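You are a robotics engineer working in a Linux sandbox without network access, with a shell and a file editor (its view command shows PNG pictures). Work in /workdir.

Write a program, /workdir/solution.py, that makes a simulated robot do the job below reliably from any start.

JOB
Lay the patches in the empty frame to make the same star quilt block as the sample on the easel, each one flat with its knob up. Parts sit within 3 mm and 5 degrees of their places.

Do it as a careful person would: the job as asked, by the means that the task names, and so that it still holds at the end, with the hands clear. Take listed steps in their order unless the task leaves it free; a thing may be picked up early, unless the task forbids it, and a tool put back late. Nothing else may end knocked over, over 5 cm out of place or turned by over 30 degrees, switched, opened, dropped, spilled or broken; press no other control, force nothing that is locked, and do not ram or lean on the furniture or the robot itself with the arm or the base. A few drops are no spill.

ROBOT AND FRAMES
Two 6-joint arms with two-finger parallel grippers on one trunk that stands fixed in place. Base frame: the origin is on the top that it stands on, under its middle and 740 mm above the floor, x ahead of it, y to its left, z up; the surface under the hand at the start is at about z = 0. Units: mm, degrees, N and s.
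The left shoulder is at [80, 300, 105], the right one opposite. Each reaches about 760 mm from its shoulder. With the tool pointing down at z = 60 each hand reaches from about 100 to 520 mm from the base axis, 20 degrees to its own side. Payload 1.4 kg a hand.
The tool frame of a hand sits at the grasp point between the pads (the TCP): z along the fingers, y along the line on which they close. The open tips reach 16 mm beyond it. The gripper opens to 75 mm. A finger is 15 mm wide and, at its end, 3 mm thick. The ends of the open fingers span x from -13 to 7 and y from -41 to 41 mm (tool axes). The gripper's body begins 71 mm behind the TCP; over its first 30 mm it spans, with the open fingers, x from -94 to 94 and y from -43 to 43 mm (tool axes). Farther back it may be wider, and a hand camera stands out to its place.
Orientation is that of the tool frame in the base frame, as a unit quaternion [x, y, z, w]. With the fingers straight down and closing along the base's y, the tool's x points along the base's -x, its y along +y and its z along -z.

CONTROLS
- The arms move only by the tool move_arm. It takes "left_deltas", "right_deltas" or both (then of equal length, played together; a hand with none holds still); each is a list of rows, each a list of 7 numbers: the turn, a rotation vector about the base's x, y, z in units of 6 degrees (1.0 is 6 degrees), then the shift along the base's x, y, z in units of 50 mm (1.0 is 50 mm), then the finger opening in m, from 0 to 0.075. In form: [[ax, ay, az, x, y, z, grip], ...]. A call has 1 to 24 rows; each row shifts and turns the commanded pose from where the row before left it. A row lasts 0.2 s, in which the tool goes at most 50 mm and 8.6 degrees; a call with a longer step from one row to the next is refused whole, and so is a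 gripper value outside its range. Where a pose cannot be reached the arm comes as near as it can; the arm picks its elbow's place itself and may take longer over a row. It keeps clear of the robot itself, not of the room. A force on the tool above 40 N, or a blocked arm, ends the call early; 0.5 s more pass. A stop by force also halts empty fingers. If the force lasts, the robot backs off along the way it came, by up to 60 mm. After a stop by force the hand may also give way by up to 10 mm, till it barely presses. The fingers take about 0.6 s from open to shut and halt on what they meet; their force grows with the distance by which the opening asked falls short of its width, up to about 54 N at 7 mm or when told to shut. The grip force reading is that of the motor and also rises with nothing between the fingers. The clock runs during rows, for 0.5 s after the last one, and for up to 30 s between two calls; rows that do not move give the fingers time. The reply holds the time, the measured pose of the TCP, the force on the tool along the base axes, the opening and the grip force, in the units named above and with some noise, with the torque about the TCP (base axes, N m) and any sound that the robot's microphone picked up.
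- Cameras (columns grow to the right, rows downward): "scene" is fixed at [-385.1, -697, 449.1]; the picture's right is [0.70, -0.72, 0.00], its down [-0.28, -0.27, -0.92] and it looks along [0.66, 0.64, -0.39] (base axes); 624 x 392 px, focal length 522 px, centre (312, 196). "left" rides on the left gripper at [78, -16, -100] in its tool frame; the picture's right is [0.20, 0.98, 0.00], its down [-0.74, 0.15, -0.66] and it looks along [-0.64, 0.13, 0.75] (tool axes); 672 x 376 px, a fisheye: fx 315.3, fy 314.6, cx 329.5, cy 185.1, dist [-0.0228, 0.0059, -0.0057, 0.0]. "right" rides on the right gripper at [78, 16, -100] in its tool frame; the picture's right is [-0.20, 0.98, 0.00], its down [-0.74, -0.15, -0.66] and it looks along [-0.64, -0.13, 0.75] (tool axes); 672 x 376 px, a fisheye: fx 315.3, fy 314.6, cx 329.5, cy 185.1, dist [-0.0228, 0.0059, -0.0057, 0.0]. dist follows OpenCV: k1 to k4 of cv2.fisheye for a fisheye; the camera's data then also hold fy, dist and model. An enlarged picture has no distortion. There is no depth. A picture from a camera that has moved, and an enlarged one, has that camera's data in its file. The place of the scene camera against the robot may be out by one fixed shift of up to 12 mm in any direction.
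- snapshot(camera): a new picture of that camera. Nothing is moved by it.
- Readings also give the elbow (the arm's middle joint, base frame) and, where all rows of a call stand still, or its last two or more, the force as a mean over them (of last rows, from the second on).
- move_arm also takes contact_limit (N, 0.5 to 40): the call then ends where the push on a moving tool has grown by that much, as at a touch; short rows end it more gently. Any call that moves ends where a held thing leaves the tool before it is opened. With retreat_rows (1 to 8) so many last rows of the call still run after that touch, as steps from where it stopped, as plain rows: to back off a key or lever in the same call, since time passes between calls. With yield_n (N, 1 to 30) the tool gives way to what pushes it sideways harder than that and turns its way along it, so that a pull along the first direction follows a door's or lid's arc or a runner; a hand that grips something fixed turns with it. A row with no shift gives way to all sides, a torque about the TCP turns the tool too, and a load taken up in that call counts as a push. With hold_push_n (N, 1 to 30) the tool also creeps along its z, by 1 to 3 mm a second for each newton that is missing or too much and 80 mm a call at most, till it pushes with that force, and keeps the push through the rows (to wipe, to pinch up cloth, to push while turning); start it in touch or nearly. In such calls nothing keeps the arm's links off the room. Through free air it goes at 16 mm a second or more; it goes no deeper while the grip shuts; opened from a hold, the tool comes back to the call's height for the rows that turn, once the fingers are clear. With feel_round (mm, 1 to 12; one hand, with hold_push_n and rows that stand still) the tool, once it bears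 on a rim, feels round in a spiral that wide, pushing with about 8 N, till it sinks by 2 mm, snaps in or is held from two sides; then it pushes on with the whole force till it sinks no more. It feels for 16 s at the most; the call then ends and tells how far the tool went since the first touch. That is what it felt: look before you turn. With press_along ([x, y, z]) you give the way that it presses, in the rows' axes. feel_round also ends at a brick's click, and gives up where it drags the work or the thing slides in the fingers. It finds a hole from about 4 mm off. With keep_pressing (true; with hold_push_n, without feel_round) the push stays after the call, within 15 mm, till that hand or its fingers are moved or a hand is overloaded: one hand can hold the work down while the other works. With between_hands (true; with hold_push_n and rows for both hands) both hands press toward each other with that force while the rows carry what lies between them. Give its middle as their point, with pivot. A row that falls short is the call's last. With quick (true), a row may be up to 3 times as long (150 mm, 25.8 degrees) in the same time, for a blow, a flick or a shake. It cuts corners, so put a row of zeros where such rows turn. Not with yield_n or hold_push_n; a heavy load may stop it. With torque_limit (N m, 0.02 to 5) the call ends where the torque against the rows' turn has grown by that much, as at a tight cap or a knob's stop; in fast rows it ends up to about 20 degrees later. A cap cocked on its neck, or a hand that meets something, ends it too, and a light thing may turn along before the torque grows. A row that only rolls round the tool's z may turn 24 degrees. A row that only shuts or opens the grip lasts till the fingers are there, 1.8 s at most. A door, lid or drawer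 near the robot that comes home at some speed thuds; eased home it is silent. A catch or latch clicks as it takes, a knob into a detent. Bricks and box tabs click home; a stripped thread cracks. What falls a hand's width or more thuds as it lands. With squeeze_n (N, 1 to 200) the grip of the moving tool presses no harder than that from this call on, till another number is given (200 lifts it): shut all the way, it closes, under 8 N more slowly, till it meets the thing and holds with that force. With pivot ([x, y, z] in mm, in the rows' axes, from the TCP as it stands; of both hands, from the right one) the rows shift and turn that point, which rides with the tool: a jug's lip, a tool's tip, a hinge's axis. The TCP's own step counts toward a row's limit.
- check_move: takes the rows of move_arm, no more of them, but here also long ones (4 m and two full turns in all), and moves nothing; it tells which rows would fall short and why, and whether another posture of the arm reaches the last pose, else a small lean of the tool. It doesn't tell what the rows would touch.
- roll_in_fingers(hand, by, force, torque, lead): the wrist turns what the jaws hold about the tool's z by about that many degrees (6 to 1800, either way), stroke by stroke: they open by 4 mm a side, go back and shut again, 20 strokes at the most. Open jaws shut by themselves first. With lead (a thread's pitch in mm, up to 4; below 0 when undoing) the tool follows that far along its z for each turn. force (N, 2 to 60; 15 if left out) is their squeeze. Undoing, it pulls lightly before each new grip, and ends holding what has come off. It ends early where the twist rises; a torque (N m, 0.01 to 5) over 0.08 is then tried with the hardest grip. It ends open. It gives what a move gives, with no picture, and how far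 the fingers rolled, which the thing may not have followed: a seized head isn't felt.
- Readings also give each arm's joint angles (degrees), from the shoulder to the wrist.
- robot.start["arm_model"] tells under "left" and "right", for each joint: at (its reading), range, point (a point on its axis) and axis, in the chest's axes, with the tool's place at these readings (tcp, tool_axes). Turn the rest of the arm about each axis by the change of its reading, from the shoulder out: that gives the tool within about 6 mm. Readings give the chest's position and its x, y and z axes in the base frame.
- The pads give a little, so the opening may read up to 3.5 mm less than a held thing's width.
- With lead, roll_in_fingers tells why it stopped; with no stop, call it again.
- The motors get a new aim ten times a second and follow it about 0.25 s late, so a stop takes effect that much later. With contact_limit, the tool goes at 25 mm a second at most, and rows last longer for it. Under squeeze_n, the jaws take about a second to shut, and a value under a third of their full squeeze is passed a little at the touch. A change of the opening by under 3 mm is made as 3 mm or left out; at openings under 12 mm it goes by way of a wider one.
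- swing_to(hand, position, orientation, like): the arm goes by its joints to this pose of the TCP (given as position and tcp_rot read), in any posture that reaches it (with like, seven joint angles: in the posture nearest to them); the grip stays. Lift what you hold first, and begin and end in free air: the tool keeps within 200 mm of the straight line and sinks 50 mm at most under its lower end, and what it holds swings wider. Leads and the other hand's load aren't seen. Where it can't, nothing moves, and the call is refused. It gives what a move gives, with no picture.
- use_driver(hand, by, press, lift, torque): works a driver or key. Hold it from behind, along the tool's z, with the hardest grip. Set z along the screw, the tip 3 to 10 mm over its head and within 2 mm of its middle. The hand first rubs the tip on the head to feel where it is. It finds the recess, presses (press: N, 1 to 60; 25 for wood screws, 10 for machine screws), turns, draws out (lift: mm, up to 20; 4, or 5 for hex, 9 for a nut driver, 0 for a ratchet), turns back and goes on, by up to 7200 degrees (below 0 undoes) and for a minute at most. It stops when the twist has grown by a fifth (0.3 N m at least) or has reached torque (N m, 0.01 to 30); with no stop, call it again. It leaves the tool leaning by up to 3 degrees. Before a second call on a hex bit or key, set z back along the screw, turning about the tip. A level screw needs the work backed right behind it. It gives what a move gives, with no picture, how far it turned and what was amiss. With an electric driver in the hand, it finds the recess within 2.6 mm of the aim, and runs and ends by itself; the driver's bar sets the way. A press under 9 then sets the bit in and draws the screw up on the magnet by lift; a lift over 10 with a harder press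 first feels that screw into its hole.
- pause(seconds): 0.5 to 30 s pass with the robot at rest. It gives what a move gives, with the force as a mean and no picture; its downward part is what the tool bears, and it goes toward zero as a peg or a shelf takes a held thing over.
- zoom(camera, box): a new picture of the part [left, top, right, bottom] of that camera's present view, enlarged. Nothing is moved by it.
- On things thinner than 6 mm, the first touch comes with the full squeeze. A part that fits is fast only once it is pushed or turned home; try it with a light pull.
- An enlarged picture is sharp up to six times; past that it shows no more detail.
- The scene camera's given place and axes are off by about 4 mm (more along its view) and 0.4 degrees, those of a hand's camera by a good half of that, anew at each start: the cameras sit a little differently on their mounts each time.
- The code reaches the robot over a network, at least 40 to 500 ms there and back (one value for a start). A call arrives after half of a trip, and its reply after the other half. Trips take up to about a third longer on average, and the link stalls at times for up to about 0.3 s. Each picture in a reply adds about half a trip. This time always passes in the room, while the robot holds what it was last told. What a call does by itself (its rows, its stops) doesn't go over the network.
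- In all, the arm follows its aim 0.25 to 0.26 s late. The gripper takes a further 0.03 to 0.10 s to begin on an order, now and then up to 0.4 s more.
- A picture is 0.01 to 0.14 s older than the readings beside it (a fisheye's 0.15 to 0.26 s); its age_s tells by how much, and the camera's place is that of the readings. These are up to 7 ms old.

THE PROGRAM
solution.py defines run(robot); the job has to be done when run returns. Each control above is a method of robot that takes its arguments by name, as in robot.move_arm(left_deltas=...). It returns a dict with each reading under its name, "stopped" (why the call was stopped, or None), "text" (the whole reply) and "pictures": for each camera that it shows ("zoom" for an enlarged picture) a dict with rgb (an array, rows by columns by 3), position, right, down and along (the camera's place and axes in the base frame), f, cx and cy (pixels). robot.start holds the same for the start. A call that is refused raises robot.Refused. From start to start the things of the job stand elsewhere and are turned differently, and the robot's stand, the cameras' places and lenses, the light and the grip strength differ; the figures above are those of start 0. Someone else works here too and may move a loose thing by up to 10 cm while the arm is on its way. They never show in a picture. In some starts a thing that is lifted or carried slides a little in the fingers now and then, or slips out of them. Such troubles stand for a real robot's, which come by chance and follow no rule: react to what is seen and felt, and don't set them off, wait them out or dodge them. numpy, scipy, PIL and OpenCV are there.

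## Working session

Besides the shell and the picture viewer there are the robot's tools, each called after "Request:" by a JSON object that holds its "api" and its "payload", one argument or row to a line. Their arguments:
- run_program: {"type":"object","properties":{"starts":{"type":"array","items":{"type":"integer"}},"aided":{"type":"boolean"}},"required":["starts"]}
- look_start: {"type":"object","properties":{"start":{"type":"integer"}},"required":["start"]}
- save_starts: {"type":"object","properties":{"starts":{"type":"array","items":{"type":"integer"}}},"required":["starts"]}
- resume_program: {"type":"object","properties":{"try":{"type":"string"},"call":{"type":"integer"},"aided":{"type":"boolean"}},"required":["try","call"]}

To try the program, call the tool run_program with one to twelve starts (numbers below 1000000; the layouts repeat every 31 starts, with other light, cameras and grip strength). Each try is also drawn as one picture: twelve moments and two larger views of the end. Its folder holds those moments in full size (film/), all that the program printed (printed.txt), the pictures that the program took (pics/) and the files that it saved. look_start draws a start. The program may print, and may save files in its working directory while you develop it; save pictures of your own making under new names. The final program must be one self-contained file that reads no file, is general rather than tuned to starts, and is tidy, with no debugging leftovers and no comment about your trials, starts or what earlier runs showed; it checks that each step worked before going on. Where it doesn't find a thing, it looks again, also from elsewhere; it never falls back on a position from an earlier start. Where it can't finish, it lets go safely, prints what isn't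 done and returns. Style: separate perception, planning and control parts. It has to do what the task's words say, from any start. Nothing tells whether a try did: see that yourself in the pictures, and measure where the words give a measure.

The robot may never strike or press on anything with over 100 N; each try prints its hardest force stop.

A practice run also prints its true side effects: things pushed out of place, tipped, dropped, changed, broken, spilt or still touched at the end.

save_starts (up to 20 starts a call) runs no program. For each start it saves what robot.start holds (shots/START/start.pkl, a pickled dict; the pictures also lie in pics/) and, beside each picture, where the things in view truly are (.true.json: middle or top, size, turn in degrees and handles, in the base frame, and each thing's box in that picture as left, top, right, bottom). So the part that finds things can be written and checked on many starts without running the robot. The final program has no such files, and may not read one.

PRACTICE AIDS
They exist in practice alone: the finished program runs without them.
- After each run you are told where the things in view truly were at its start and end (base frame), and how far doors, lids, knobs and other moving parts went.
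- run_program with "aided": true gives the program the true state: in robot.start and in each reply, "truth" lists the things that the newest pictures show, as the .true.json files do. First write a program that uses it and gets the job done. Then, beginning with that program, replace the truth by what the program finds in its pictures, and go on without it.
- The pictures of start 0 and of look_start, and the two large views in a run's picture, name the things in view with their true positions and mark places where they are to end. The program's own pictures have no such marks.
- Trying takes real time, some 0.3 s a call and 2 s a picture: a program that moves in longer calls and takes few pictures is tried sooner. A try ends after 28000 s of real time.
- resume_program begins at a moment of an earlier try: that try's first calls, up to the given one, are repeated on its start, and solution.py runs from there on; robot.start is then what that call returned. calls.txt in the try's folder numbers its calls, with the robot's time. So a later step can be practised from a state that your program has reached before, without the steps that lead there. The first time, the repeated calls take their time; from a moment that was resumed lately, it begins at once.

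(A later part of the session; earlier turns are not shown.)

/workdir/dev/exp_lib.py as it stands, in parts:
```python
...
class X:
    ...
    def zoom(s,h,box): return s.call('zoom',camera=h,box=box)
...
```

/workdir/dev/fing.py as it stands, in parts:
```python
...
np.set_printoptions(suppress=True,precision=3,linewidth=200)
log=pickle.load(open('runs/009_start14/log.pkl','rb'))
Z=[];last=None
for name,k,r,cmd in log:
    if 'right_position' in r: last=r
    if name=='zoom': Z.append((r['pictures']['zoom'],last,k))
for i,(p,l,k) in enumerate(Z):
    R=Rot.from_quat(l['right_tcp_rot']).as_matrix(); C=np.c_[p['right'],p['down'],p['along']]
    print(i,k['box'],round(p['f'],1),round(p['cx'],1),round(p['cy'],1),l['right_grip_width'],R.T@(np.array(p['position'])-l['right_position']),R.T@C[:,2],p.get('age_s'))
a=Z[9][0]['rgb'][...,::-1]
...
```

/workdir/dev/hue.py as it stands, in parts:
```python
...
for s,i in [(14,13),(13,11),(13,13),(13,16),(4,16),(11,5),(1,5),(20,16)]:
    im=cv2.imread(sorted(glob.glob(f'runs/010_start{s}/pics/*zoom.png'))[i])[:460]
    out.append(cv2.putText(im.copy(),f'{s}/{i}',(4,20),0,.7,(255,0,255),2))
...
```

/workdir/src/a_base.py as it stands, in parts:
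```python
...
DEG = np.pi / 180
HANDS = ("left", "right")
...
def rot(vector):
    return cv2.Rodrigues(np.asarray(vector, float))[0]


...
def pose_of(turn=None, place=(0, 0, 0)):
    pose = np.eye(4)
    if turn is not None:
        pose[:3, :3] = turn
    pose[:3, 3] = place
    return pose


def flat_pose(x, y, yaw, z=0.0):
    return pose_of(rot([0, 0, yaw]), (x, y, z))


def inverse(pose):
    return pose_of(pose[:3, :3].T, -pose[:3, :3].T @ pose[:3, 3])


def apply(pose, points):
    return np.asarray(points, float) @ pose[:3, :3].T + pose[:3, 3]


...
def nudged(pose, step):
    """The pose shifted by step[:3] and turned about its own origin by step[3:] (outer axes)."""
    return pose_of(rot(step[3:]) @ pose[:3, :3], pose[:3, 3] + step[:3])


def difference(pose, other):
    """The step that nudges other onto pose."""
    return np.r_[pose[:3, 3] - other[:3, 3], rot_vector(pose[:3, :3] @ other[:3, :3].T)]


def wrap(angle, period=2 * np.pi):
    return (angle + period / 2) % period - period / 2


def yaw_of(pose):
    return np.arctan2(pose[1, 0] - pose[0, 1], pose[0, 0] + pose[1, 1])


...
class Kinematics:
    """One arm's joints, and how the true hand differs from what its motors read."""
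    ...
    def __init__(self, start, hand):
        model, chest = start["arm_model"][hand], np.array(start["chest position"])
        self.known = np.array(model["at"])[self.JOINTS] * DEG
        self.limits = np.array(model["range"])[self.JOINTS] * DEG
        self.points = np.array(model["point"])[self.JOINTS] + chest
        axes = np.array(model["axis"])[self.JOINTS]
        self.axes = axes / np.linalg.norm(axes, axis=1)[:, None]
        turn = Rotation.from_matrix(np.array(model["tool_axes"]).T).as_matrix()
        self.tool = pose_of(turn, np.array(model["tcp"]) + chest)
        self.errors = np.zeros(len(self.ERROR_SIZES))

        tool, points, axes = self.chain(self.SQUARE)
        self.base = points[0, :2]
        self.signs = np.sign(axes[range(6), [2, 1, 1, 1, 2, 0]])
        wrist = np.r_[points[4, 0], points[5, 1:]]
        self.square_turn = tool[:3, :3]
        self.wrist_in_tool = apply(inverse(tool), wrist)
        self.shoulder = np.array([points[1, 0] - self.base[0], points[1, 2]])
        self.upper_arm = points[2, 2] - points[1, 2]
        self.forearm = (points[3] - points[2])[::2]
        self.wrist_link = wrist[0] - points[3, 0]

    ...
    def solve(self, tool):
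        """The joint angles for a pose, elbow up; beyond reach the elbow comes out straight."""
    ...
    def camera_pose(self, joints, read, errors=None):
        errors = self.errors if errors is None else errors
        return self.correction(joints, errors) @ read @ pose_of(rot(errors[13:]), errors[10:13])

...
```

View /workdir/dev/t.jpg

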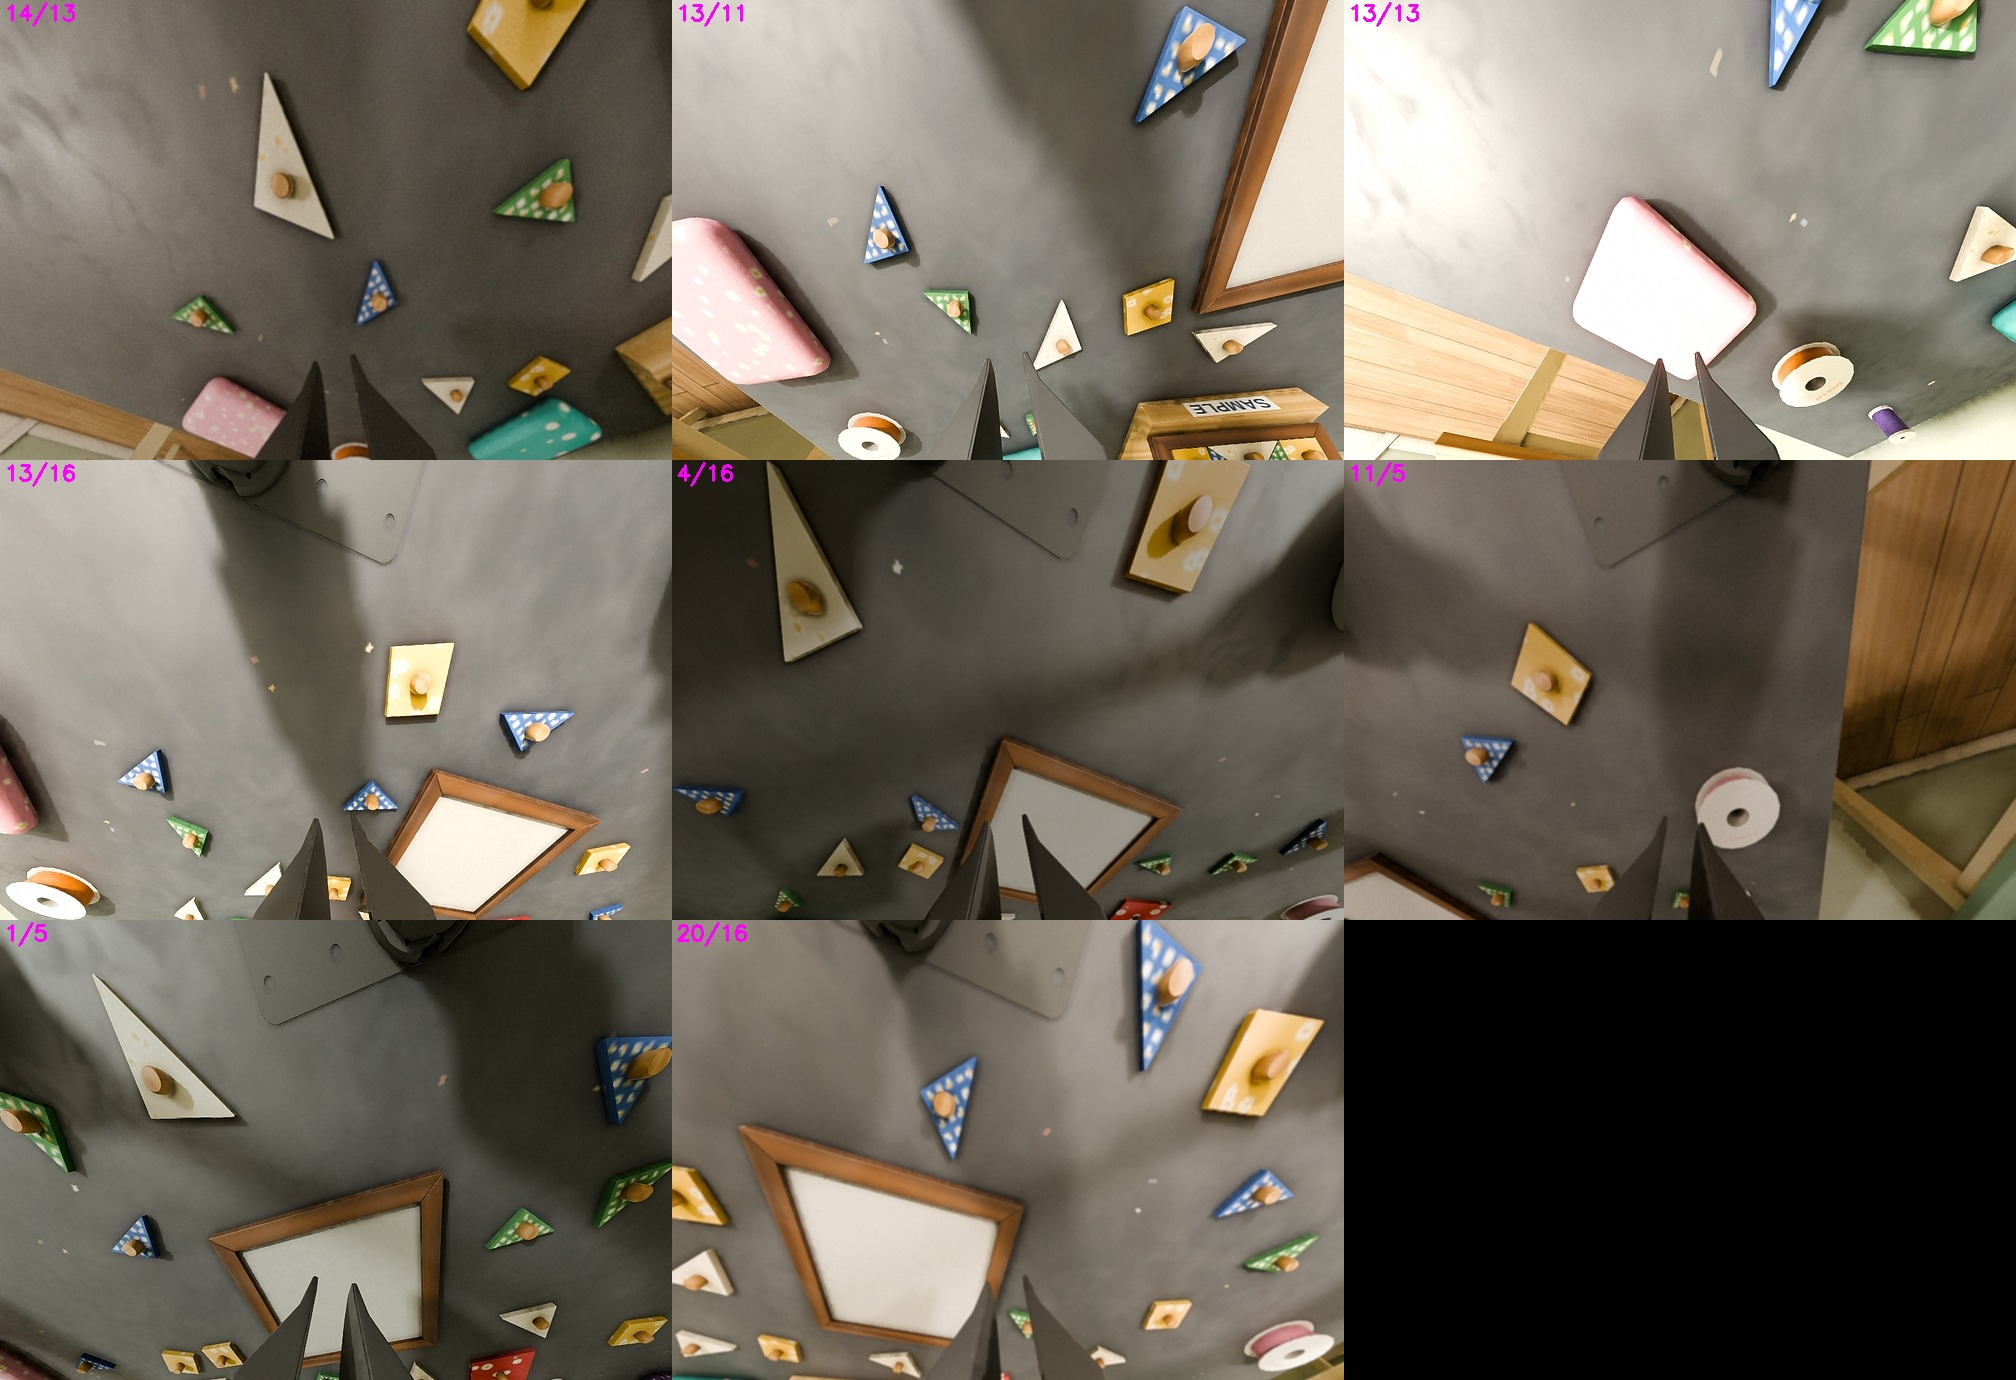

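```bash
cd /workdir && cat > src/b_things.py <<'E'

# ======================================================================================
# The things
# ======================================================================================

CELL = 45.0
THICKNESS = 8.0
KNOB_RADIUS, KNOB_TOP = 6.0, 22.0
FLOOR, RAIL_TOP = 8.0, 14.0
INNER, OUTER = 90.5, 108.5


def square(half):
    return half * np.array([[-1.0, -1.0], [1.0, -1.0], [1.0, 1.0], [-1.0, 1.0]])


def circle(radius, count=12):
    angles = np.arange(count) * 2 * np.pi / count
    return radius * np.c_[np.cos(angles), np.sin(angles)]


def at_height(points, z):
    return np.c_[points, np.full(len(points), z)]


def sides(outline):
    """Start, end and outward normal of each side of an anticlockwise outline."""
    ends = np.roll(outline, -1, axis=0)
    along = ends - outline
    return outline, ends, along[:, ::-1] * [1, -1] / np.linalg.norm(along, axis=1)[:, None]


def outside_by(outline, points):
    """How far points lie beyond the sides of a convex outline (below zero: inside)."""
    starts, _, normals = sides(outline)
    return (points[:, :2] @ normals.T - (starts * normals).sum(1)).max(1)


def prism(outline, bottom, top):
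    """An upright convex solid as half-spaces (normal, offset)."""
    starts, _, normals = sides(outline)
    walls = np.c_[normals, np.zeros(len(normals)), (starts * normals).sum(1)]
    return np.vstack([walls, [0, 0, 1, top], [0, 0, -1, -bottom]])


def grid(half, step):
    line = np.arange(-half, half + step / 2, step)
    return np.stack(np.meshgrid(line, line), -1).reshape(-1, 2)


class PatchShape:
    """A flat piece; its origin is on its underside, under the knob."""

    def __init__(self, outline, symmetry):
        self.outline = np.array(outline, float)
        self.period = 2 * np.pi / symmetry
        self.radius = np.linalg.norm(self.outline, axis=1).max()
        self.top = THICKNESS
        self.walls = [(*side, 0.0) for side in zip(*sides(self.outline))]
        self.solids = [prism(self.outline, 0.3, THICKNESS - 0.3),
                       prism(circle(KNOB_RADIUS + 1.0), THICKNESS, KNOB_TOP + 1.0)]
        self.corners = np.vstack([at_height(self.outline, 0), at_height(self.outline, THICKNESS)])
        self.knob = np.vstack([at_height(circle(KNOB_RADIUS), z) for z in (THICKNESS, KNOB_TOP)])
        points = grid(self.radius, self.radius / 14)
        self.face = at_height(points[outside_by(self.outline, points) < -2.5], THICKNESS)


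class FrameShape:
    """Four rails round a floor; its origin is on the table, under its middle."""

    def __init__(self):
        self.period = np.pi / 2
        self.radius = OUTER * np.sqrt(2)
        self.top = RAIL_TOP
        self.outline = square(OUTER)
        self.walls = [(*side, 0.0) for side in zip(*sides(square(OUTER)))]
        self.walls += [(*side, FLOOR) for side in zip(*sides(square(INNER)[::-1]))]
        rail = np.array([[INNER, -OUTER], [OUTER, -OUTER], [OUTER, OUTER], [INNER, OUTER]])
        turns = [rot([0, 0, k * np.pi / 2])[:2, :2] for k in range(4)]
        self.solids = [prism(rail @ turn.T, 0.3, RAIL_TOP - 0.3) for turn in turns]
        along = np.linspace(-OUTER + 8, OUTER - 8, 45)
        across = (INNER + OUTER) / 2 + np.resize([-5, 0, 5], len(along))
        self.face = at_height(np.vstack([np.c_[across, along] @ turn.T for turn in turns]), RAIL_TOP)


POINT = PatchShape([[-14.4, -14.4], [28.9, -14.4], [-14.4, 28.9]], 1)
SHAPES = {"centre": PatchShape(square(44.5), 4),
          "corner": PatchShape(square(22.0), 4),
          "large": PatchShape([[-43.8, -14.6], [43.8, -14.6], [0.0, 29.2]], 1),
          "blue": POINT, "green": POINT, "frame": FrameShape()}
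COUNTS = {"centre": 1, "corner": 4, "large": 4, "blue": 4, "green": 4}

# The hand in tool axes: a finger's corners with y counted from its pad, and the gripper's body.
FINGER = np.array([[8, -0.5, 17], [8, 4, 17], [-3, -0.5, 17], [-3, 4, 17], [-17, -0.5, 5],
                   [8, 28, -50], [8, 28, -72], [8, -0.5, -72], [-46, -0.5, -40], [-30, 24, -60]])
HAND_BODY = np.array([[x, y, z] for x, z in ((-45, -62), (14, -62), (25, -115)) for y in (-56, 56)])


@dataclass(eq=False)
class Thing:
    kind: str
    pose: np.ndarray

    @property
    def shape(self):
        return SHAPES[self.kind]
E
cat > src/c_see.py <<'E'

# ======================================================================================
# Perception: pictures, and fitting a shape to its edges
# ======================================================================================

class Picture:
    """An undistorted picture of a hand camera, with the camera's pose as read and as believed."""

    def __init__(self, shot, arm, tool, opening):
        self.lab = cv2.cvtColor(shot["rgb"].astype(np.float32) / 255, cv2.COLOR_RGB2LAB)
        self.lab = cv2.GaussianBlur(self.lab, (0, 0), 0.7)
        self.focal = shot["f"]
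        self.centre = np.array([shot["cx"], shot["cy"]]) - 0.5
        axes = Rotation.from_matrix(np.c_[shot["right"], shot["down"], shot["along"]])
        self.read = self.pose = pose_of(axes.as_matrix(), shot["position"])
        self.arm, self.joints = arm, arm.solve(tool)
        self.hidden = np.zeros(self.lab.shape[:2], np.uint8)
        for side in (-1, 1):
            self.hide(apply(tool, (FINGER + [0, opening / 2, 0]) * [1, side, 1]))
        self.hide(apply(tool, HAND_BODY))
        self.recalibrate()

    def recalibrate(self):
        self.pose = self.arm.camera_pose(self.joints, self.read)

    @property
    def eye(self):
        return self.pose[:3, 3]

    def to_camera(self, points):
        return (points - self.eye) @ self.pose[:3, :3]

    def project(self, points):
        seen = self.to_camera(points)
        return self.focal * seen[..., :2] / np.maximum(seen[..., 2:], 1.0) + self.centre

    def hide(self, corners):
        hull = cv2.convexHull(self.project(corners).round().astype(np.int32))
        cv2.fillConvexPoly(self.hidden, hull, 1)

    def sample(self, pixels):
        """The colours at these pixels, and which of them are in the picture and not hidden."""
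        flat = pixels.reshape(-1, pixels.shape[-2], 2).astype(np.float32)
        colours = cv2.remap(self.lab, flat, None, cv2.INTER_LINEAR, borderMode=cv2.BORDER_REPLICATE)
        hidden = cv2.remap(self.hidden, flat, None, cv2.INTER_NEAREST, borderValue=1)
        return colours.reshape(*pixels.shape[:-1], 3), hidden.reshape(pixels.shape[:-1]) == 0

    def colours_at(self, points, things=()):
        """The colours of those points that are in plain view."""
        if not len(points):
            return np.zeros((0, 3))
        colours, shown = self.sample(self.project(points))
        return colours[shown & ~covered(self.eye, points, things)]

    def from_above(self, plane, half, step=1.0):
        """Colours and visibility on a square of a plane; rows follow its y and columns its x."""
        size = len(np.arange(-half, half + step / 2, step))
        points = apply(plane, at_height(grid(half, step), 0)).reshape(size, size, 3)
        return self.sample(self.project(points))


def covered(eye, points, things):
    """Which points lie behind a solid of these things, seen from the eye."""
    result = np.zeros(len(points), bool)
    for thing in things:
        local = inverse(thing.pose)
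        start = apply(local, points)
        way = apply(local, eye) - start
        for solid in thing.shape.solids:
            gap, rate = solid[:, 3] - start @ solid[:, :3].T, way @ solid[:, :3].T
            crossing = gap / np.where(abs(rate) < 1e-9, 1e-9, rate)
            enters = np.where(rate <= -1e-9, crossing, 0).max(1)
            leaves = np.where(rate > -1e-9, crossing, 1).min(1)
            result |= leaves - enters > 0.004
    return result


OUTLINE, CREASE, FOOT = range(3)


class Edges:
    """Points on the visible edges of a thing: its top's outline and the foot of near sides."""

    def __init__(self, picture, thing, others):
        shape, eye = thing.shape, apply(inverse(thing.pose), picture.eye)
        lines = []
        for wall, (start, end, normal, foot) in enumerate(shape.walls):
            facing = (eye[:2] - start) @ normal
            length = np.linalg.norm(end - start)
            shares = np.linspace(1.5, length - 1.5, int(np.clip(length / 2, 20, 70))) / length
            line = start + shares[:, None] * (end - start)
            lines.append((wall, CREASE if facing > 0 else OUTLINE, at_height(line, shape.top)))
            if facing > 0:
                lines.append((wall, FOOT, at_height(line, foot)))
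        self.wall = np.concatenate([[wall] * len(line) for wall, _, line in lines])
        self.role = np.concatenate([[role] * len(line) for _, role, line in lines])
        self.local = np.vstack([line for _, _, line in lines])
        outward = at_height(np.array([wall[2] for wall in shape.walls])[self.wall], 0)
        points, outward = apply(thing.pose, self.local), outward @ thing.pose[:3, :3].T
        up = thing.pose[:3, 2]

        pixels = picture.project(points)
        along = picture.project(points + np.cross(up, outward)) - pixels
        normals = along[:, ::-1] * [1, -1] / (np.linalg.norm(along, axis=1)[:, None] + 1e-9)
        across = ((picture.project(points + outward) - pixels) * normals).sum(1)
        self.normals = normals * np.sign(across)[:, None]
        self.side_width = abs(((picture.project(points + 6 * up) - pixels) * normals).sum(1))
        self.count = len(points)
        shown = picture.sample(pixels)[1] & (picture.to_camera(points)[:, 2] > 20)
        shown &= ~covered(picture.eye, points + 0.2 * outward, [thing, *others])
        for name in ("wall", "role", "local", "normals", "side_width"):
            setattr(self, name, getattr(self, name)[shown])
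        self.picture = picture
        self.move_to(thing.pose)

    def move_to(self, pose):
        """Set the points' pixels, and their slopes: pixels along the normal per step of the pose."""
        picture, points = self.picture, apply(pose, self.local)
        seen = picture.to_camera(points)
        self.pixels = picture.project(points)
        self.scale = picture.focal / seen[:, 2]
        depth = -(self.normals * seen[:, :2]).sum(1) / seen[:, 2]
        shift = (np.c_[self.normals, depth] * self.scale[:, None]) @ picture.pose[:3, :3].T
        self.slopes = np.c_[shift, np.cross(points - pose[:3, 3], shift)]

    def profiles(self, offsets):
        """Colours across each edge at these pixel offsets, and the change from step to step."""
        across = self.pixels[:, None] + offsets[..., None] * self.normals[:, None]
        along = (self.normals[:, ::-1] * [1, -1] * np.maximum(0.5 * self.scale, 1)[:, None])[:, None]
        colours, shown = self.picture.sample(across)
        mean = (colours + sum(self.picture.sample(across + k * along)[0] for k in (-1, 1))) / 3
        change = np.linalg.norm(np.gradient(mean, axis=1), axis=2)
        shown = cv2.erode(shown.astype(np.uint8), np.ones((1, 5), np.uint8)) > 0
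        return colours, shown, change * shown


def likeness(colours, samples):
    """How well colours match a set of sample colours."""
    weights = np.array([1 / 6.0, 1 / 3.0, 1 / 3.0], np.float32)
    a, b = (colours * weights).reshape(-1, 3), (samples[::len(samples) // 100 + 1] * weights)
    squares = (a ** 2).sum(1)[:, None] + (b ** 2).sum(1) - 2 * a @ b.T
    return (1 / (1 + np.maximum(squares, 0) / 3) ** 3).mean(1).reshape(colours.shape[:-1])


def doubt(across, height, tilt, turn, ray=None, depth=0.0):
    """A covariance for a step of a pose: level and upright mm, degrees, and mm along a ray."""
    spread = np.diag(np.square([across, across, height, tilt * DEG, tilt * DEG, turn * DEG]) + 1e-10)
    if ray is not None:
        spread[:3, :3] += np.outer(ray, ray) * depth ** 2 / (ray @ ray)
    return spread


@dataclass
class Fit:
    pose: np.ndarray
    information: np.ndarray   # what the edges alone tell about a step of the pose
    spread: np.ndarray        # the covariance that is left
    support: float            # the share of the visible outline that lies on an edge
    shown: float              # the share of the outline that is in view


def align(picture, thing, spread, others):
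    """Search the poses that the spread allows for the best match of edges and colours."""
    edges = Edges(picture, thing, others)
    face = picture.colours_at(apply(thing.pose, thing.shape.face), [thing, *others])
    if len(edges.local) < 12 or len(face) < 5:
        return None
    half = 24
    reach = 2.5 * np.sqrt(np.einsum("ij,jk,ik->i", edges.slopes, spread, edges.slopes)) + 4
    step = np.maximum(reach / half, 0.4)
    colours, shown, change = edges.profiles(np.arange(-half, half + 1) * step[:, None])
    outer = edges.role != CREASE
    around = colours[outer, -8::3][shown[outer, -8::3]]
    if len(around) < 5:
        return None
    inside, outside = likeness(colours, face) + 1e-4, likeness(colours, around) + 1e-4
    odds = np.clip(np.log(inside / outside) / 2, -1, 1) * shown * (step / edges.scale)[:, None]
    intrudes = np.cumsum(np.minimum(odds, 0), 1)
    spills = np.cumsum(np.maximum(odds, 0)[:, ::-1], 1)[:, ::-1]
    region = intrudes * (edges.role != FOOT)[:, None] - spills * outer[:, None]
    change = change / np.minimum(step, 1.5)[:, None]
    evidence = change / (change + 3.0) + 0.5 * np.maximum(region, -2.0)

    rng = np.random.default_rng(0)
    root = np.linalg.cholesky(spread)
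    slopes = edges.slopes @ root / step[:, None]
    best, scatter = np.zeros(6), np.eye(6) * 1.3
    for blur in (2.5, 2.0, 1.5, 1.0, 1.0, 0.7, 0.7):
        smooth = cv2.GaussianBlur(evidence, (0, 0), blur, sigmaY=1e-3)
        tries = np.vstack([best, best + rng.standard_normal((1500, 6)) @ scatter.T])
        index = np.clip(np.rint(tries @ slopes.T).astype(int) + half, 0, 2 * half)
        score = smooth[np.arange(len(smooth)), index].sum(1) - 0.7 * (tries ** 2).sum(1)
        elite = tries[np.argsort(-score)[:30]]
        best, scatter = elite[0], np.linalg.cholesky(1.3 * np.cov(elite.T) + 1e-5 * np.eye(6))
    return nudged(thing.pose, root @ best)


def refine(picture, thing, prior, spread, others):
    """Settle a nearly right pose on the nearest edges, to a fraction of a pixel."""
    edges, pose = Edges(picture, thing, others), thing.pose
    if len(edges.local) < 12:
        return None
    offsets, rows = np.arange(-10, 11) * 0.5, np.arange(len(edges.local))
    line = edges.wall * 3 + edges.role
    per_line = np.bincount(line)[line]
    stiffness = np.linalg.inv(spread)
    for width in (2.0, 1.5, 1.2):
        change = edges.profiles(np.tile(offsets, (len(rows), 1)))[2] * 2
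        before, here, after = change[:, :-2], change[:, 1:-1], change[:, 2:]
        peaks = (here > before) & (here >= after) & (before > 0) & (after > 0)
        nearest = (peaks * here * np.exp(-0.5 * (offsets[1:-1] / width) ** 2)).argmax(1)
        a, b, c = before[rows, nearest], here[rows, nearest], after[rows, nearest]
        found = offsets[nearest + 1] + np.clip(0.25 * (a - c) / (a - 2 * b + c - 1e-9), -0.5, 0.5)
        strength = peaks[rows, nearest] * b ** 2 / (b ** 2 + 1.5 ** 2)
        # A side seen nearly edge-on merges its two edges into one.
        clear = np.where(edges.role == OUTLINE, 1, np.clip(edges.side_width / 4, 0.1, 1))
        weight = strength * clear * 20.0 / np.maximum(per_line, 15)
        step, offset = np.zeros(6), difference(pose, prior)
        for _ in range(4):
            miss = found - edges.slopes @ step
            weighted = edges.slopes.T * weight / (1 + (2 * miss / width) ** 2) ** 2
            information = weighted @ edges.slopes
            step = np.linalg.solve(information + stiffness, weighted @ found - stiffness @ offset)
        pose = nudged(pose, step)
        edges.move_to(pose)
    on_edge = (strength > 0.3) & (abs(found - edges.slopes @ step) < 0.8 + 0.15 * edges.scale)
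    tops = np.bincount(edges.wall, edges.role != FOOT, 8)
    hits = np.maximum(np.bincount(edges.wall, on_edge & (edges.role != FOOT), 8),
                      np.bincount(edges.wall, on_edge & (edges.role == FOOT), 8))
    return Fit(pose, information, np.linalg.inv(information + stiffness),
               np.minimum(hits, tops).sum() / max(tops.sum(), 1), len(rows) / edges.count)


def fit(picture, thing, spread, others=()):
    """Where the picture shows a thing that is believed to be at its pose, or None."""
    rough = align(picture, thing, spread, others)
    if rough is None:
        return None
    return refine(picture, Thing(thing.kind, rough), thing.pose, spread, others)
E
cat > dev/lib.py <<'E'
import pickle,glob,cv2,numpy as np,sys,os,time
np.set_printoptions(suppress=True,precision=2,linewidth=200)
for _f in sorted(glob.glob('/workdir/src/[a-z]_*.py')): exec(compile(open(_f).read(),_f,'exec'))
def tool_of(r,h): return pose_of(Rotation.from_quat(r[h+'_tcp_rot']).as_matrix(),r[h+'_position'])
def load_survey(s):
    d=f'/workdir/runs/010_start{s}'; model,chest,log=pickle.load(open(d+'/log.pkl','rb'))
    arms={h:Kinematics({'arm_model':model,'chest position':chest},h) for h in HANDS}
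    pics=[];truth={}
    for (h,q,p,tr,tool),f in zip(log,sorted(glob.glob(d+'/pics/*zoom.png'))):
        p=dict(p,rgb=cv2.imread(f)[...,::-1]); P=Picture(p,arms[h],tool,20); P.rgb=p['rgb']; pics.append(P)
        for t in (tr if isinstance(tr,list) else list(tr.values())[0] if tr else []): truth[(t['name'],tuple(t['centre']))]=t
    return arms,pics,list(truth.values())
def load_old(run,s=14):
    st=pickle.load(open(f'/workdir/shots/{s}/start.pkl','rb')); arm=Kinematics(st,'right')
    pics=[];last=None
    for name,k,r,cmd in pickle.load(open(f'/workdir/runs/{run}/log.pkl','rb')):
        if 'right_position' in r: last=r
        if name=='zoom':
            p=r['pictures']['zoom']; P=Picture(p,arm,tool_of(last,'right'),last['right_grip_width']); P.rgb=p['rgb']; P.truth=r.get('truth'); pics.append(P)
    return arm,pics
def draw(P,things,im=None,k=1,col=(255,0,255)):
    if im is None:
        im=cv2.resize(np.ascontiguousarray(P.rgb[...,::-1]),None,fx=k,fy=k,interpolation=cv2.INTER_CUBIC)
        cs,_=cv2.findContours(cv2.resize(P.hidden,None,fx=k,fy=k,interpolation=0),cv2.RETR_LIST,cv2.CHAIN_APPROX_SIMPLE); cv2.drawContours(im,cs,-1,(0,255,255),1)
    for t in things:
        e=Edges(P,t,[o for o in things if o is not t])
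        for p,r in zip(e.pixels,e.role): cv2.circle(im,tuple((((p+.5)*k-.5)*16).astype(int)),12,col if r!=FOOT else (255,255,0),-1,cv2.LINE_AA,4)
        if t.kind!='frame':
            for p in P.project(apply(t.pose,at_height(circle(KNOB_RADIUS,16),KNOB_TOP))): cv2.circle(im,tuple((((p+.5)*k-.5)*16).astype(int)),10,(0,255,0),-1,cv2.LINE_AA,4)
    return im
def sheet(ims,cols,name='/workdir/dev/t.jpg'):
    ims=list(ims)
    while len(ims)%cols: ims.append(ims[0]*0)
    cv2.imwrite(name,np.vstack([np.hstack(ims[i:i+cols]) for i in range(0,len(ims),cols)]),[1,92])
def label(im,t): return cv2.putText(im,str(t),(4,20),0,.6,(0,255,255),2)
E
cat > dev/t1.py <<'E'
exec(open('dev/lib.py').read())
arm,pics=load_old('006_start14')
arm.errors[:6]=np.array([0.24,1.88,-1.17,1.29,1.77,-3.17])*DEG
for P in pics:P.recalibrate()
print(len(pics)); print(pics[3].truth)
sheet([label(cv2.resize(draw(P,[]),(400,400)),i) for i,P in enumerate(pics)],5)
E
python3 dev/t1.py | cut -c1-1500
```

```text
13
[{'name': 'centre patch', 'centre': [538.0, -59.0, 11.0], 'size': [89.0, 89.0, 22.0], 'yaw': -170.0, 'tilt': 0, 'foot_top_z': [0.0, 22.0]}, {'name': 'blue point patch', 'centre': [320.0, -511.0, 11.0], 'size': [43.0, 43.0, 22.0], 'yaw': 160.0, 'tilt': 0, 'foot_top_z': [0.0, 22.0]}, {'name': 'blue point patch', 'centre': [164.0, -356.0, 11.0], 'size': [43.0, 43.0, 22.0], 'yaw': -58.0, 'tilt': 0, 'foot_top_z': [0.0, 22.0]}, {'name': 'green point patch', 'centre': [207.0, -633.0, 11.0], 'size': [43.0, 43.0, 22.0], 'yaw': 154.0, 'tilt': 0, 'foot_top_z': [0.0, 22.0]}, {'name': 'green point patch', 'centre': [381.0, -392.0, 11.0], 'size': [43.0, 43.0, 22.0], 'yaw': 167.0, 'tilt': 0, 'foot_top_z': [0.0, 22.0]}, {'name': 'large triangle patch', 'centre': [319.0, 244.0, 11.0], 'size': [86.0, 44.0, 22.0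], 'yaw': 92.0, 'tilt': 0, 'foot_top_z': [0.0, 22.0]}, {'name': 'large triangle patch', 'centre': [221.0, -492.0, 11.0], 'size': [86.0, 44.0, 22.0], 'yaw': -27.0, 'tilt': 0, 'foot_top_z': [0.0, 22.0]}, {'name': 'large triangle patch', 'centre': [493.0, -529.0, 11.0], 'size': [86.0, 44.0, 22.0], 'yaw': 175.0, 'tilt': 0, 'foot_top_z': [0.0, 22.0]}, {'name': 'large triangle patch', 'centre': [468.0, -324.0, 11.0], 'size': [86.0, 44.0, 22.0], 'yaw': -73.0, 'tilt': 0, 'foot_top_z': [0.0, 22.0]}, {'name': 'corner patch', 'centre': [288.0, -352.0, 11.0], 'size': [44.0, 44.0, 22.0], 'yaw': -79.0, 'tilt': 0, 'foot_top_z': [0.0, 22.0]}, {'name': 'corner patch', 'centre': [291.0, -3.0, 11.0], 'size
```

View /workdir/dev/t.jpg

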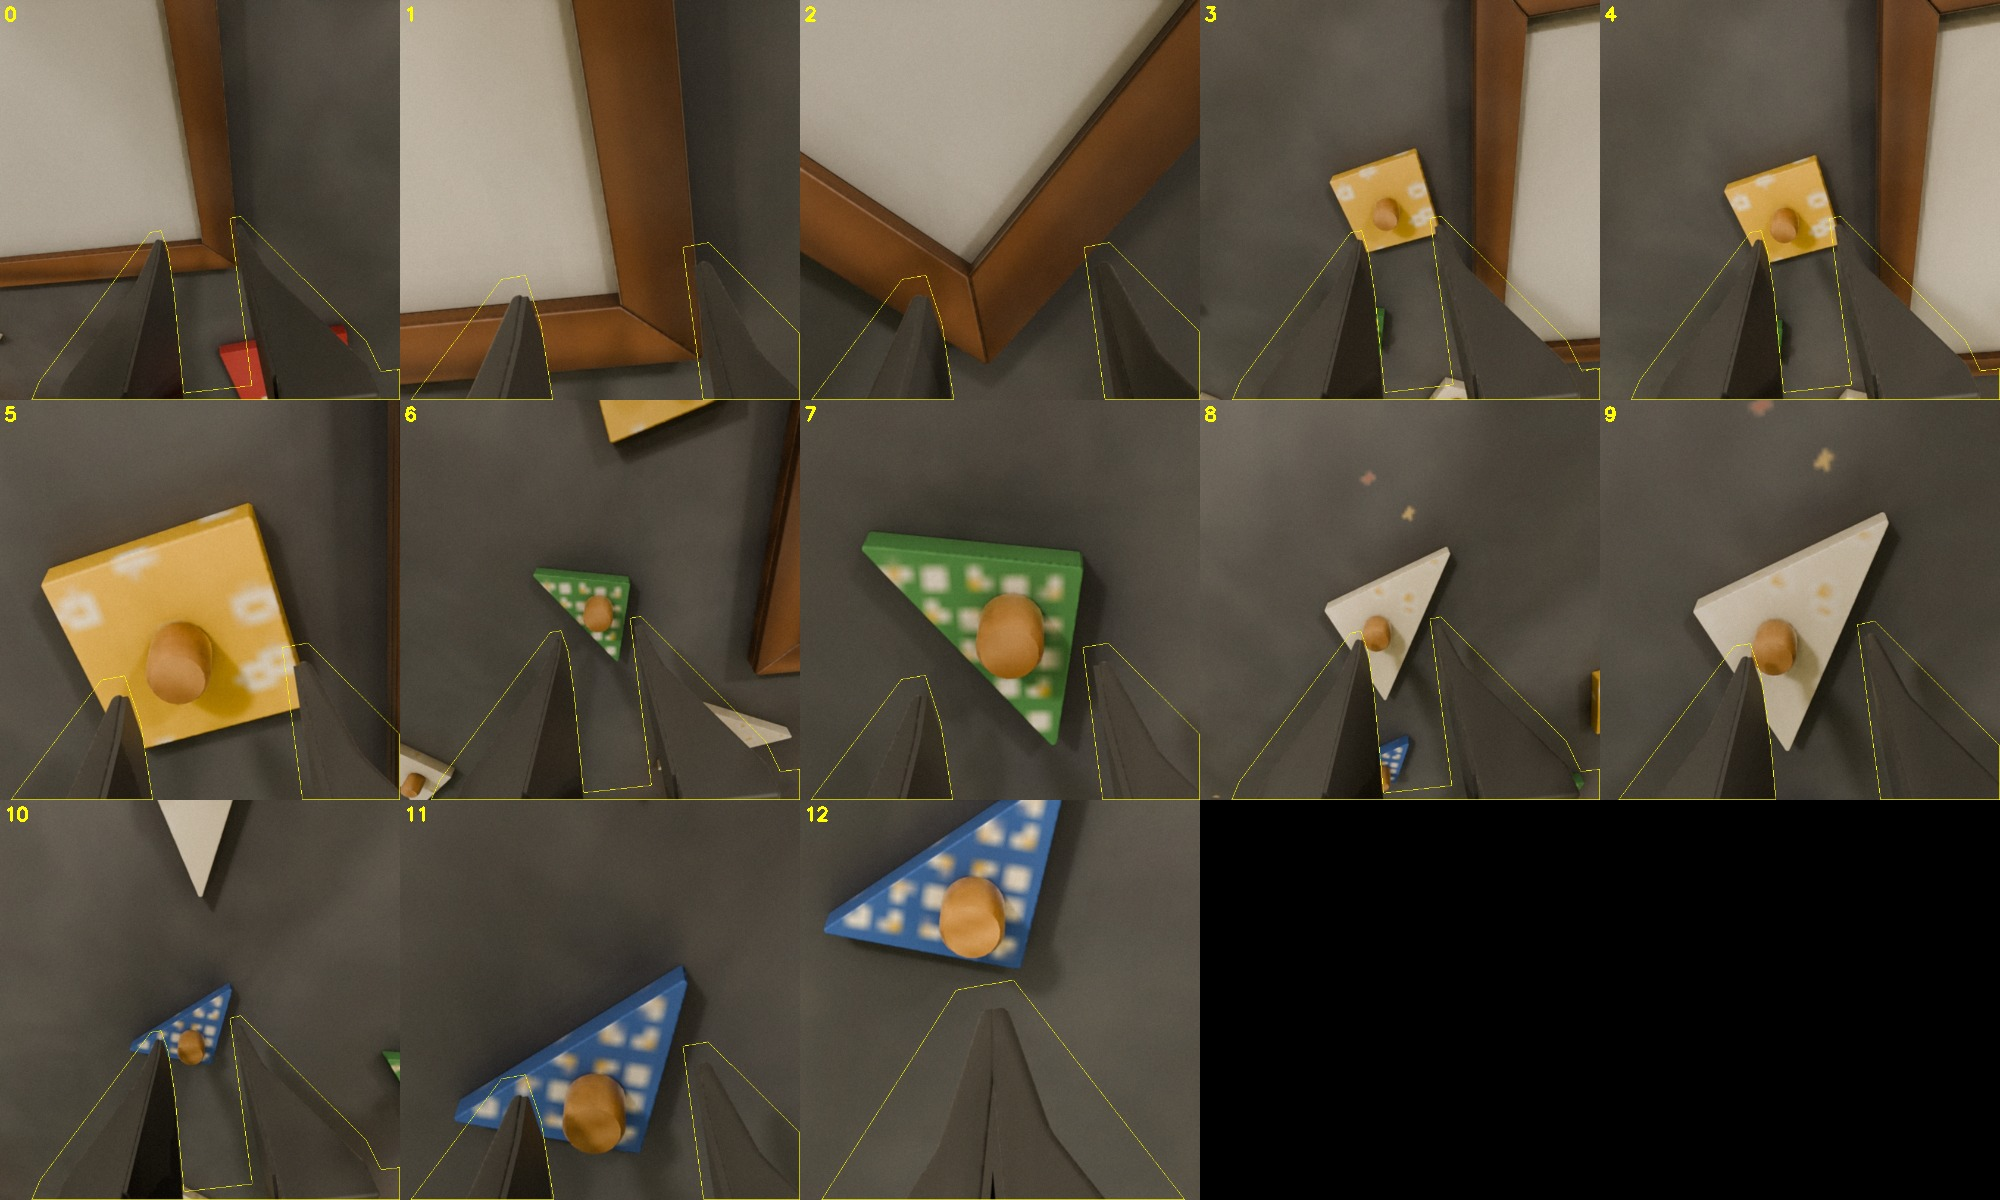

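```bash
cd /workdir && python3 - <<'E'
import re
s=open('src/b_things.py').read()
old=s[s.index('# The hand in tool axes'):s.index('HAND_BODY')]
s=s.replace(old,'''# The hand in tool axes: a finger's tip and root (y counted from its pad), and the gripper's body.
FINGER = (np.array([[8, 0, 16], [8, 4, 16], [-3, -0.5, 16], [-3, 4, 16], [-17, -0.5, 5],
                    [8, 9, -12], [8, 0, -12], [-26, -0.5, -12]]),
          np.array([[8, 6, -2], [8, 0, -2], [-20, -0.5, -2], [8, 28, -50], [8, 28, -72],
                    [8, 0, -72], [-46, -0.5, -40], [-30, 24, -60]]))
''')
open('src/b_things.py','w').write(s)
s=open('src/c_see.py').read()
s=s.replace('''        for side in (-1, 1):
            self.hide(apply(tool, (FINGER + [0, opening / 2, 0]) * [1, side, 1]))
''','''        for side, part in itertools.product((-1, 1), FINGER):
            self.hide(apply(tool, (part + [0, opening / 2, 0]) * [1, side, 1]))
''')
s=s.replace('''        self.focal = shot["f"]
''','''        self.cast = np.zeros(2)
        tints = self.tints(self.lab[::8, ::8].reshape(-1, 3))
        self.cast = np.median(tints[np.linalg.norm(tints, axis=1) < 0.3], axis=0)
        self.focal = shot["f"]
''')
s=s.replace('''    def to_camera(self, points):''','''    def tints(self, colours):
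        """Colourfulness as a 2-vector that does not depend on brightness or the camera's cast."""
        return colours[..., 1:] / (colours[..., :1] + 16) - self.cast

    def has_colour(self, colours, name):
        tints = self.tints(colours)
        hue, width, weakest, strongest = COLOURS[name]
        strength = np.linalg.norm(tints, axis=-1)
        off = abs(wrap(np.arctan2(tints[..., 1], tints[..., 0]) / DEG - hue, 360))
        return (off <= width) & (strength >= weakest) & (strength < strongest)

    def to_camera(self, points):''')
s=s.replace('''class Picture:''','''# Hue and its tolerance in degrees, then the least and the greatest strength of the tint.
COLOURS = {"centre": (30, 20, 0.3, 9), "corner": (84, 18, 0.17, 9), "large": (0, 180, 0, 0.22),
           "blue": (268, 35, 0.2, 9), "green": (140, 28, 0.18, 9), "knob": (62, 26, 0.12, 9),
           "frame": (54, 18, 0.22, 9), "any": (0, 180, 0.2, 9)}


class Picture:''')
open('src/c_see.py','w').write(s)
E
cat > src/d_find.py <<'E'

# ======================================================================================
# Perception: finding things, and calibrating the arms on them
# ======================================================================================

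@dataclass(eq=False)
class Sighting:
    """A thing as one picture shows it, kept in the camera's axes."""
    picture: Picture
    kind: str
    in_camera: np.ndarray
    root: np.ndarray          # turns a step of that pose into standard deviations
    thing: Thing = None

    @classmethod
    def of(cls, picture, kind, found):
        ray = found.pose[:3, 3] - picture.eye
        bias = doubt(0.4, 0.4, 0.3, 0.2) if kind == "frame" else doubt(
            0.5, 0.5, 2.0, 1.0, ray, 0.02 * np.linalg.norm(ray))
        spread = np.linalg.inv(found.information + 1e-6 * np.eye(6)) + bias
        root = np.linalg.inv(np.linalg.cholesky(spread)) @ np.kron(np.eye(2), picture.pose[:3, :3])
        return cls(picture, kind, inverse(picture.pose) @ found.pose, root)

    @property
    def range(self):
        return np.linalg.norm(self.in_camera[:3, 3])

    @property
    def on_table(self):
        """The level pose on the table that lies on this line of sight."""
        pose, eye = self.picture.pose @ self.in_camera, self.picture.eye
        top = apply(pose, [0, 0, THICKNESS])
        place = eye + (top - eye) * (eye[2] - THICKNESS) / max(eye[2] - top[2], 1.0)
        return flat_pose(place[0], place[1], yaw_of(pose))


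def hull_of(points):
    return cv2.convexHull(np.asarray(points, np.float32))[:, 0]


def middle_of(hull):
    moments = cv2.moments(hull)
    return np.array([moments["m10"], moments["m01"]]) / max(moments["m00"], 1e-6)


def match_outline(blob, kind, eye):
    """The overlap and pose with which a patch best casts this outline on the plane of its top."""
    shape, middle, best = SHAPES[kind], middle_of(blob), (0.0, None)
    shrink = (eye[2] - THICKNESS) / (eye[2] - 0.3 * THICKNESS)
    for yaw in np.arange(0, shape.period, 6 * DEG):
        top = shape.outline @ rot([0, 0, yaw])[:2, :2].T + middle
        hull = hull_of(np.vstack([top, eye[:2] + (top - eye[:2]) * shrink]))
        area, offset = cv2.contourArea(hull), middle_of(hull) - middle
        scale = np.sqrt(cv2.contourArea(blob) / area)
        if not 0.72 < scale < 1.35:
            continue
        sized = np.float32((blob - middle) / scale + middle + offset)
        shared = cv2.intersectConvexConvex(hull, sized)[0] / area
        if best[0] < shared <= 1:
            best = shared, flat_pose(*(middle - offset), yaw)
    return best


def patch_blobs(picture, reach, step=1.25):
    """Convex outlines of patch-coloured spots on the table, with the kinds that they may be."""
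    ahead = picture.pose[:2, 2] / max(np.hypot(*picture.pose[:2, 2]), 1e-6)
    middle = picture.eye[:2] + 0.25 * reach * ahead
    colours, shown = picture.from_above(flat_pose(*middle, 0, THICKNESS), 0.85 * reach, step)
    light = np.where(shown, colours[..., 0] + 16, 255).astype(np.uint8)
    window = np.ones((int(50 / step), int(50 / step)), np.uint8)
    bright = light > 1.2 * cv2.morphologyEx(light, cv2.MORPH_OPEN, window)
    masks = {kind: picture.has_colour(colours, kind) for kind in COUNTS}
    masks["large"] &= bright
    layers = [(masks[kind], [kind]) for kind in COUNTS]
    layers.append((bright | picture.has_colour(colours, "any"), list(COUNTS)))
    for mask, kinds in layers:
        mask = cv2.morphologyEx(np.uint8(mask & shown), cv2.MORPH_CLOSE, np.ones((3, 3), np.uint8))
        mask = cv2.morphologyEx(mask, cv2.MORPH_OPEN, np.ones((2, 2), np.uint8))
        for contour in cv2.findContours(mask, cv2.RETR_EXTERNAL, cv2.CHAIN_APPROX_SIMPLE)[0]:
            hull = hull_of(contour[:, 0] * step + middle - 0.85 * reach)
            if 500 < cv2.contourArea(hull) < 17000 and (
                    np.linalg.norm(middle_of(hull) - picture.eye[:2]) < reach):
                yield hull, kinds


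def looks_like(picture, patch, others=()):
    """Whether the face has the colour of its kind and a knob stands on it."""
    face = picture.colours_at(apply(patch.pose, patch.shape.face), [patch, *others])
    knob = picture.colours_at(apply(patch.pose, at_height(circle(2.5), KNOB_TOP - 3)))
    if len(face) < 8 or len(knob) < 3:
        return False
    least = 0.2 if patch.shape is POINT else 0.35
    return (picture.has_colour(face, patch.kind).mean() > least
            and picture.has_colour(knob, "knob").mean() > 0.5)


def find_patches(picture, reach=340.0, tilt=4.0):
    """Sightings of all loose patches within reach of the camera's foot."""
    sightings = []
    for blob, kinds in patch_blobs(picture, reach):
        if any(cv2.pointPolygonTest(blob, tuple(s.on_table[:2, 3]), False) > 0 for s in sightings):
            continue
        for kind in kinds:
            shared, pose = match_outline(blob, kind, picture.eye)
            if shared < 0.82 or not looks_like(picture, Thing(kind, pose)):
                continue
            ray = pose[:3, 3] - picture.eye
            spread = doubt(2.0, 1.0, tilt, 6.0, ray, 0.015 * tilt * np.linalg.norm(ray))
            found = fit(picture, Thing(kind, pose), spread)
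            if found and found.support > 0.75 and found.shown > 0.7 and looks_like(
                    picture, Thing(kind, found.pose)):
                sightings.append(Sighting.of(picture, kind, found))
                break
    return sightings
E
cat > dev/t2.py <<'E'
exec(open('dev/lib.py').read())
s=int(sys.argv[1]); arms,pics,truth=load_survey(s)
ims=[]
for i,P in enumerate(pics):
    t=time.time(); S=find_patches(P); print(i,len(S),round(time.time()-t,2),end=' | ')
    ims.append(label(cv2.resize(draw(P,[Thing(x.kind,P.pose@x.in_camera) for x in S])[:470],(500,350),interpolation=cv2.INTER_AREA),i))
sheet(ims,4)
E
python3 dev/t2.py 14
```

```text
0 1 0.22 | 1 0 0.11 | 2 0 0.09 | 3 0 0.09 | 4 1 0.12 | 5 5 0.2 | 6 4 0.18 | 7 5 0.22 | 8 4 0.2 | 9 1 0.12 | 10 4 0.18 | 11 4 0.24 | 12 5 0.2 | 13 5 0.19 | 14 3 0.16 | 15 5 0.2 | 16 7 0.27 | 17 3 0.18 | 18 4 0.18 | 19 1 0.18 | 20 3 0.18 | 21 5 0.28 | 
```

View /workdir/dev/t.jpg

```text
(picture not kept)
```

```bash
cd /workdir && cat > dev/t3.py <<'E'
exec(open('dev/lib.py').read())
arm,pics=load_old('006_start14')
arm.errors[:6]=np.array([0.24,1.88,-1.17,1.29,1.77,-3.17])*DEG
ims=[]
looks_like=lambda *a:True
for i in (5,7,9,11):
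    P=pics[i];P.recalibrate()
    S=find_patches(P,tilt=1.5); T=[Thing(x.kind,P.pose@x.in_camera) for x in S]
    for t in T:
        f=fit(P,t,doubt(1,3,1.5,2)); t.pose=f.pose; print(i,t.kind,f.pose[:3,3],f.pose[:3,2],yaw_of(f.pose)/DEG,f.support,np.sqrt(np.diag(f.spread))*[1,1,1,57,57,57])
    ims.append(draw(P,T,k=1.5))
sheet(ims,2)
E
python3 dev/t3.py
```

```text
5 corner [ 287.54 -358.66   -0.45] [0.01 0.01 1.  ] 10.623529566516169 1.0 [0.07 0.03 0.12 0.23 0.21 0.1 ]
7 green [ 373.79 -392.92   -4.25] [-0.01  0.02  1.  ] -103.17906360554896 1.0 [0.1  0.05 0.2  0.48 0.29 0.15]
9 large [ 219.36 -498.31    1.21] [-0.    0.01  1.  ] 152.4869279680076 1.0 [0.12 0.06 0.24 0.6  0.24 0.13]
11 blue [ 325.07 -517.87   -2.82] [-0.01  0.02  1.  ] 160.23813723593548 0.9824561403508771 [0.2  0.08 0.34 0.52 0.42 0.22]
```

View /workdir/dev/t.jpg

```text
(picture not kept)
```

```bash
cd /workdir && python3 - <<'E'
s=open('src/b_things.py').read()
s=s.replace("POINT = PatchShape([[-14.4, -14.4], [28.9, -14.4], [-14.4, 28.9]], 1)","POINT = PatchShape([[-12.68, -12.68], [30.61, -12.68], [-12.68, 30.61]], 1)")
s=s.replace("[[-43.8, -14.6], [43.8, -14.6], [0.0, 29.2]]","[[-43.79, -18.14], [43.79, -18.14], [0.0, 25.65]]")
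open('src/b_things.py','w').write(s)
E
cat > dev/t4.py <<'E'
exec(open('dev/lib.py').read())
arm,pics=load_old('006_start14')
arm.errors[:6]=np.array([0.24,1.88,-1.17,1.29,1.77,-3.17])*DEG
ims=[]
for i in (0,1,2,3):
    P=pics[i];P.recalibrate()
    t=Thing('frame',flat_pose(310,-200,0))
    f=fit(P,t,doubt(4,3,1,1)); t.pose=f.pose; print(i,t.kind,f.pose[:3,3],f.pose[:3,2],yaw_of(f.pose)/DEG,f.support,np.sqrt(np.diag(f.spread))*[1,1,1,57,57,57])
    P.rgb=(255*(P.rgb/255.)**.6).astype(np.uint8)
    ims.append(draw(P,[t],k=1.5))
sheet(ims,2)
E
python3 dev/t4.py
```

```text
0 frame [ 309.85 -199.21   -4.81] [ 0.01 -0.    1.  ] -0.16035284688047957 0.9929577464788732 [0.67 0.15 1.46 0.22 0.51 0.13]
1 frame [ 310.55 -199.3    -5.49] [ 0.01 -0.    1.  ] -0.08909149364675693 0.9863013698630136 [0.42 0.11 0.99 0.16 0.31 0.09]
2 frame [ 307.95 -199.22   -4.16] [ 0.01 -0.01  1.  ] 0.3535405799165875 0.5921052631578947 [0.66 0.56 1.93 0.33 0.66 0.19]
3 frame [ 312.1  -204.06   -2.9 ] [-0.   -0.01  1.  ] 1.2074572907020187 0.514018691588785 [0.38 0.28 1.15 0.58 0.47 0.14]
```

View /workdir/dev/t.jpg

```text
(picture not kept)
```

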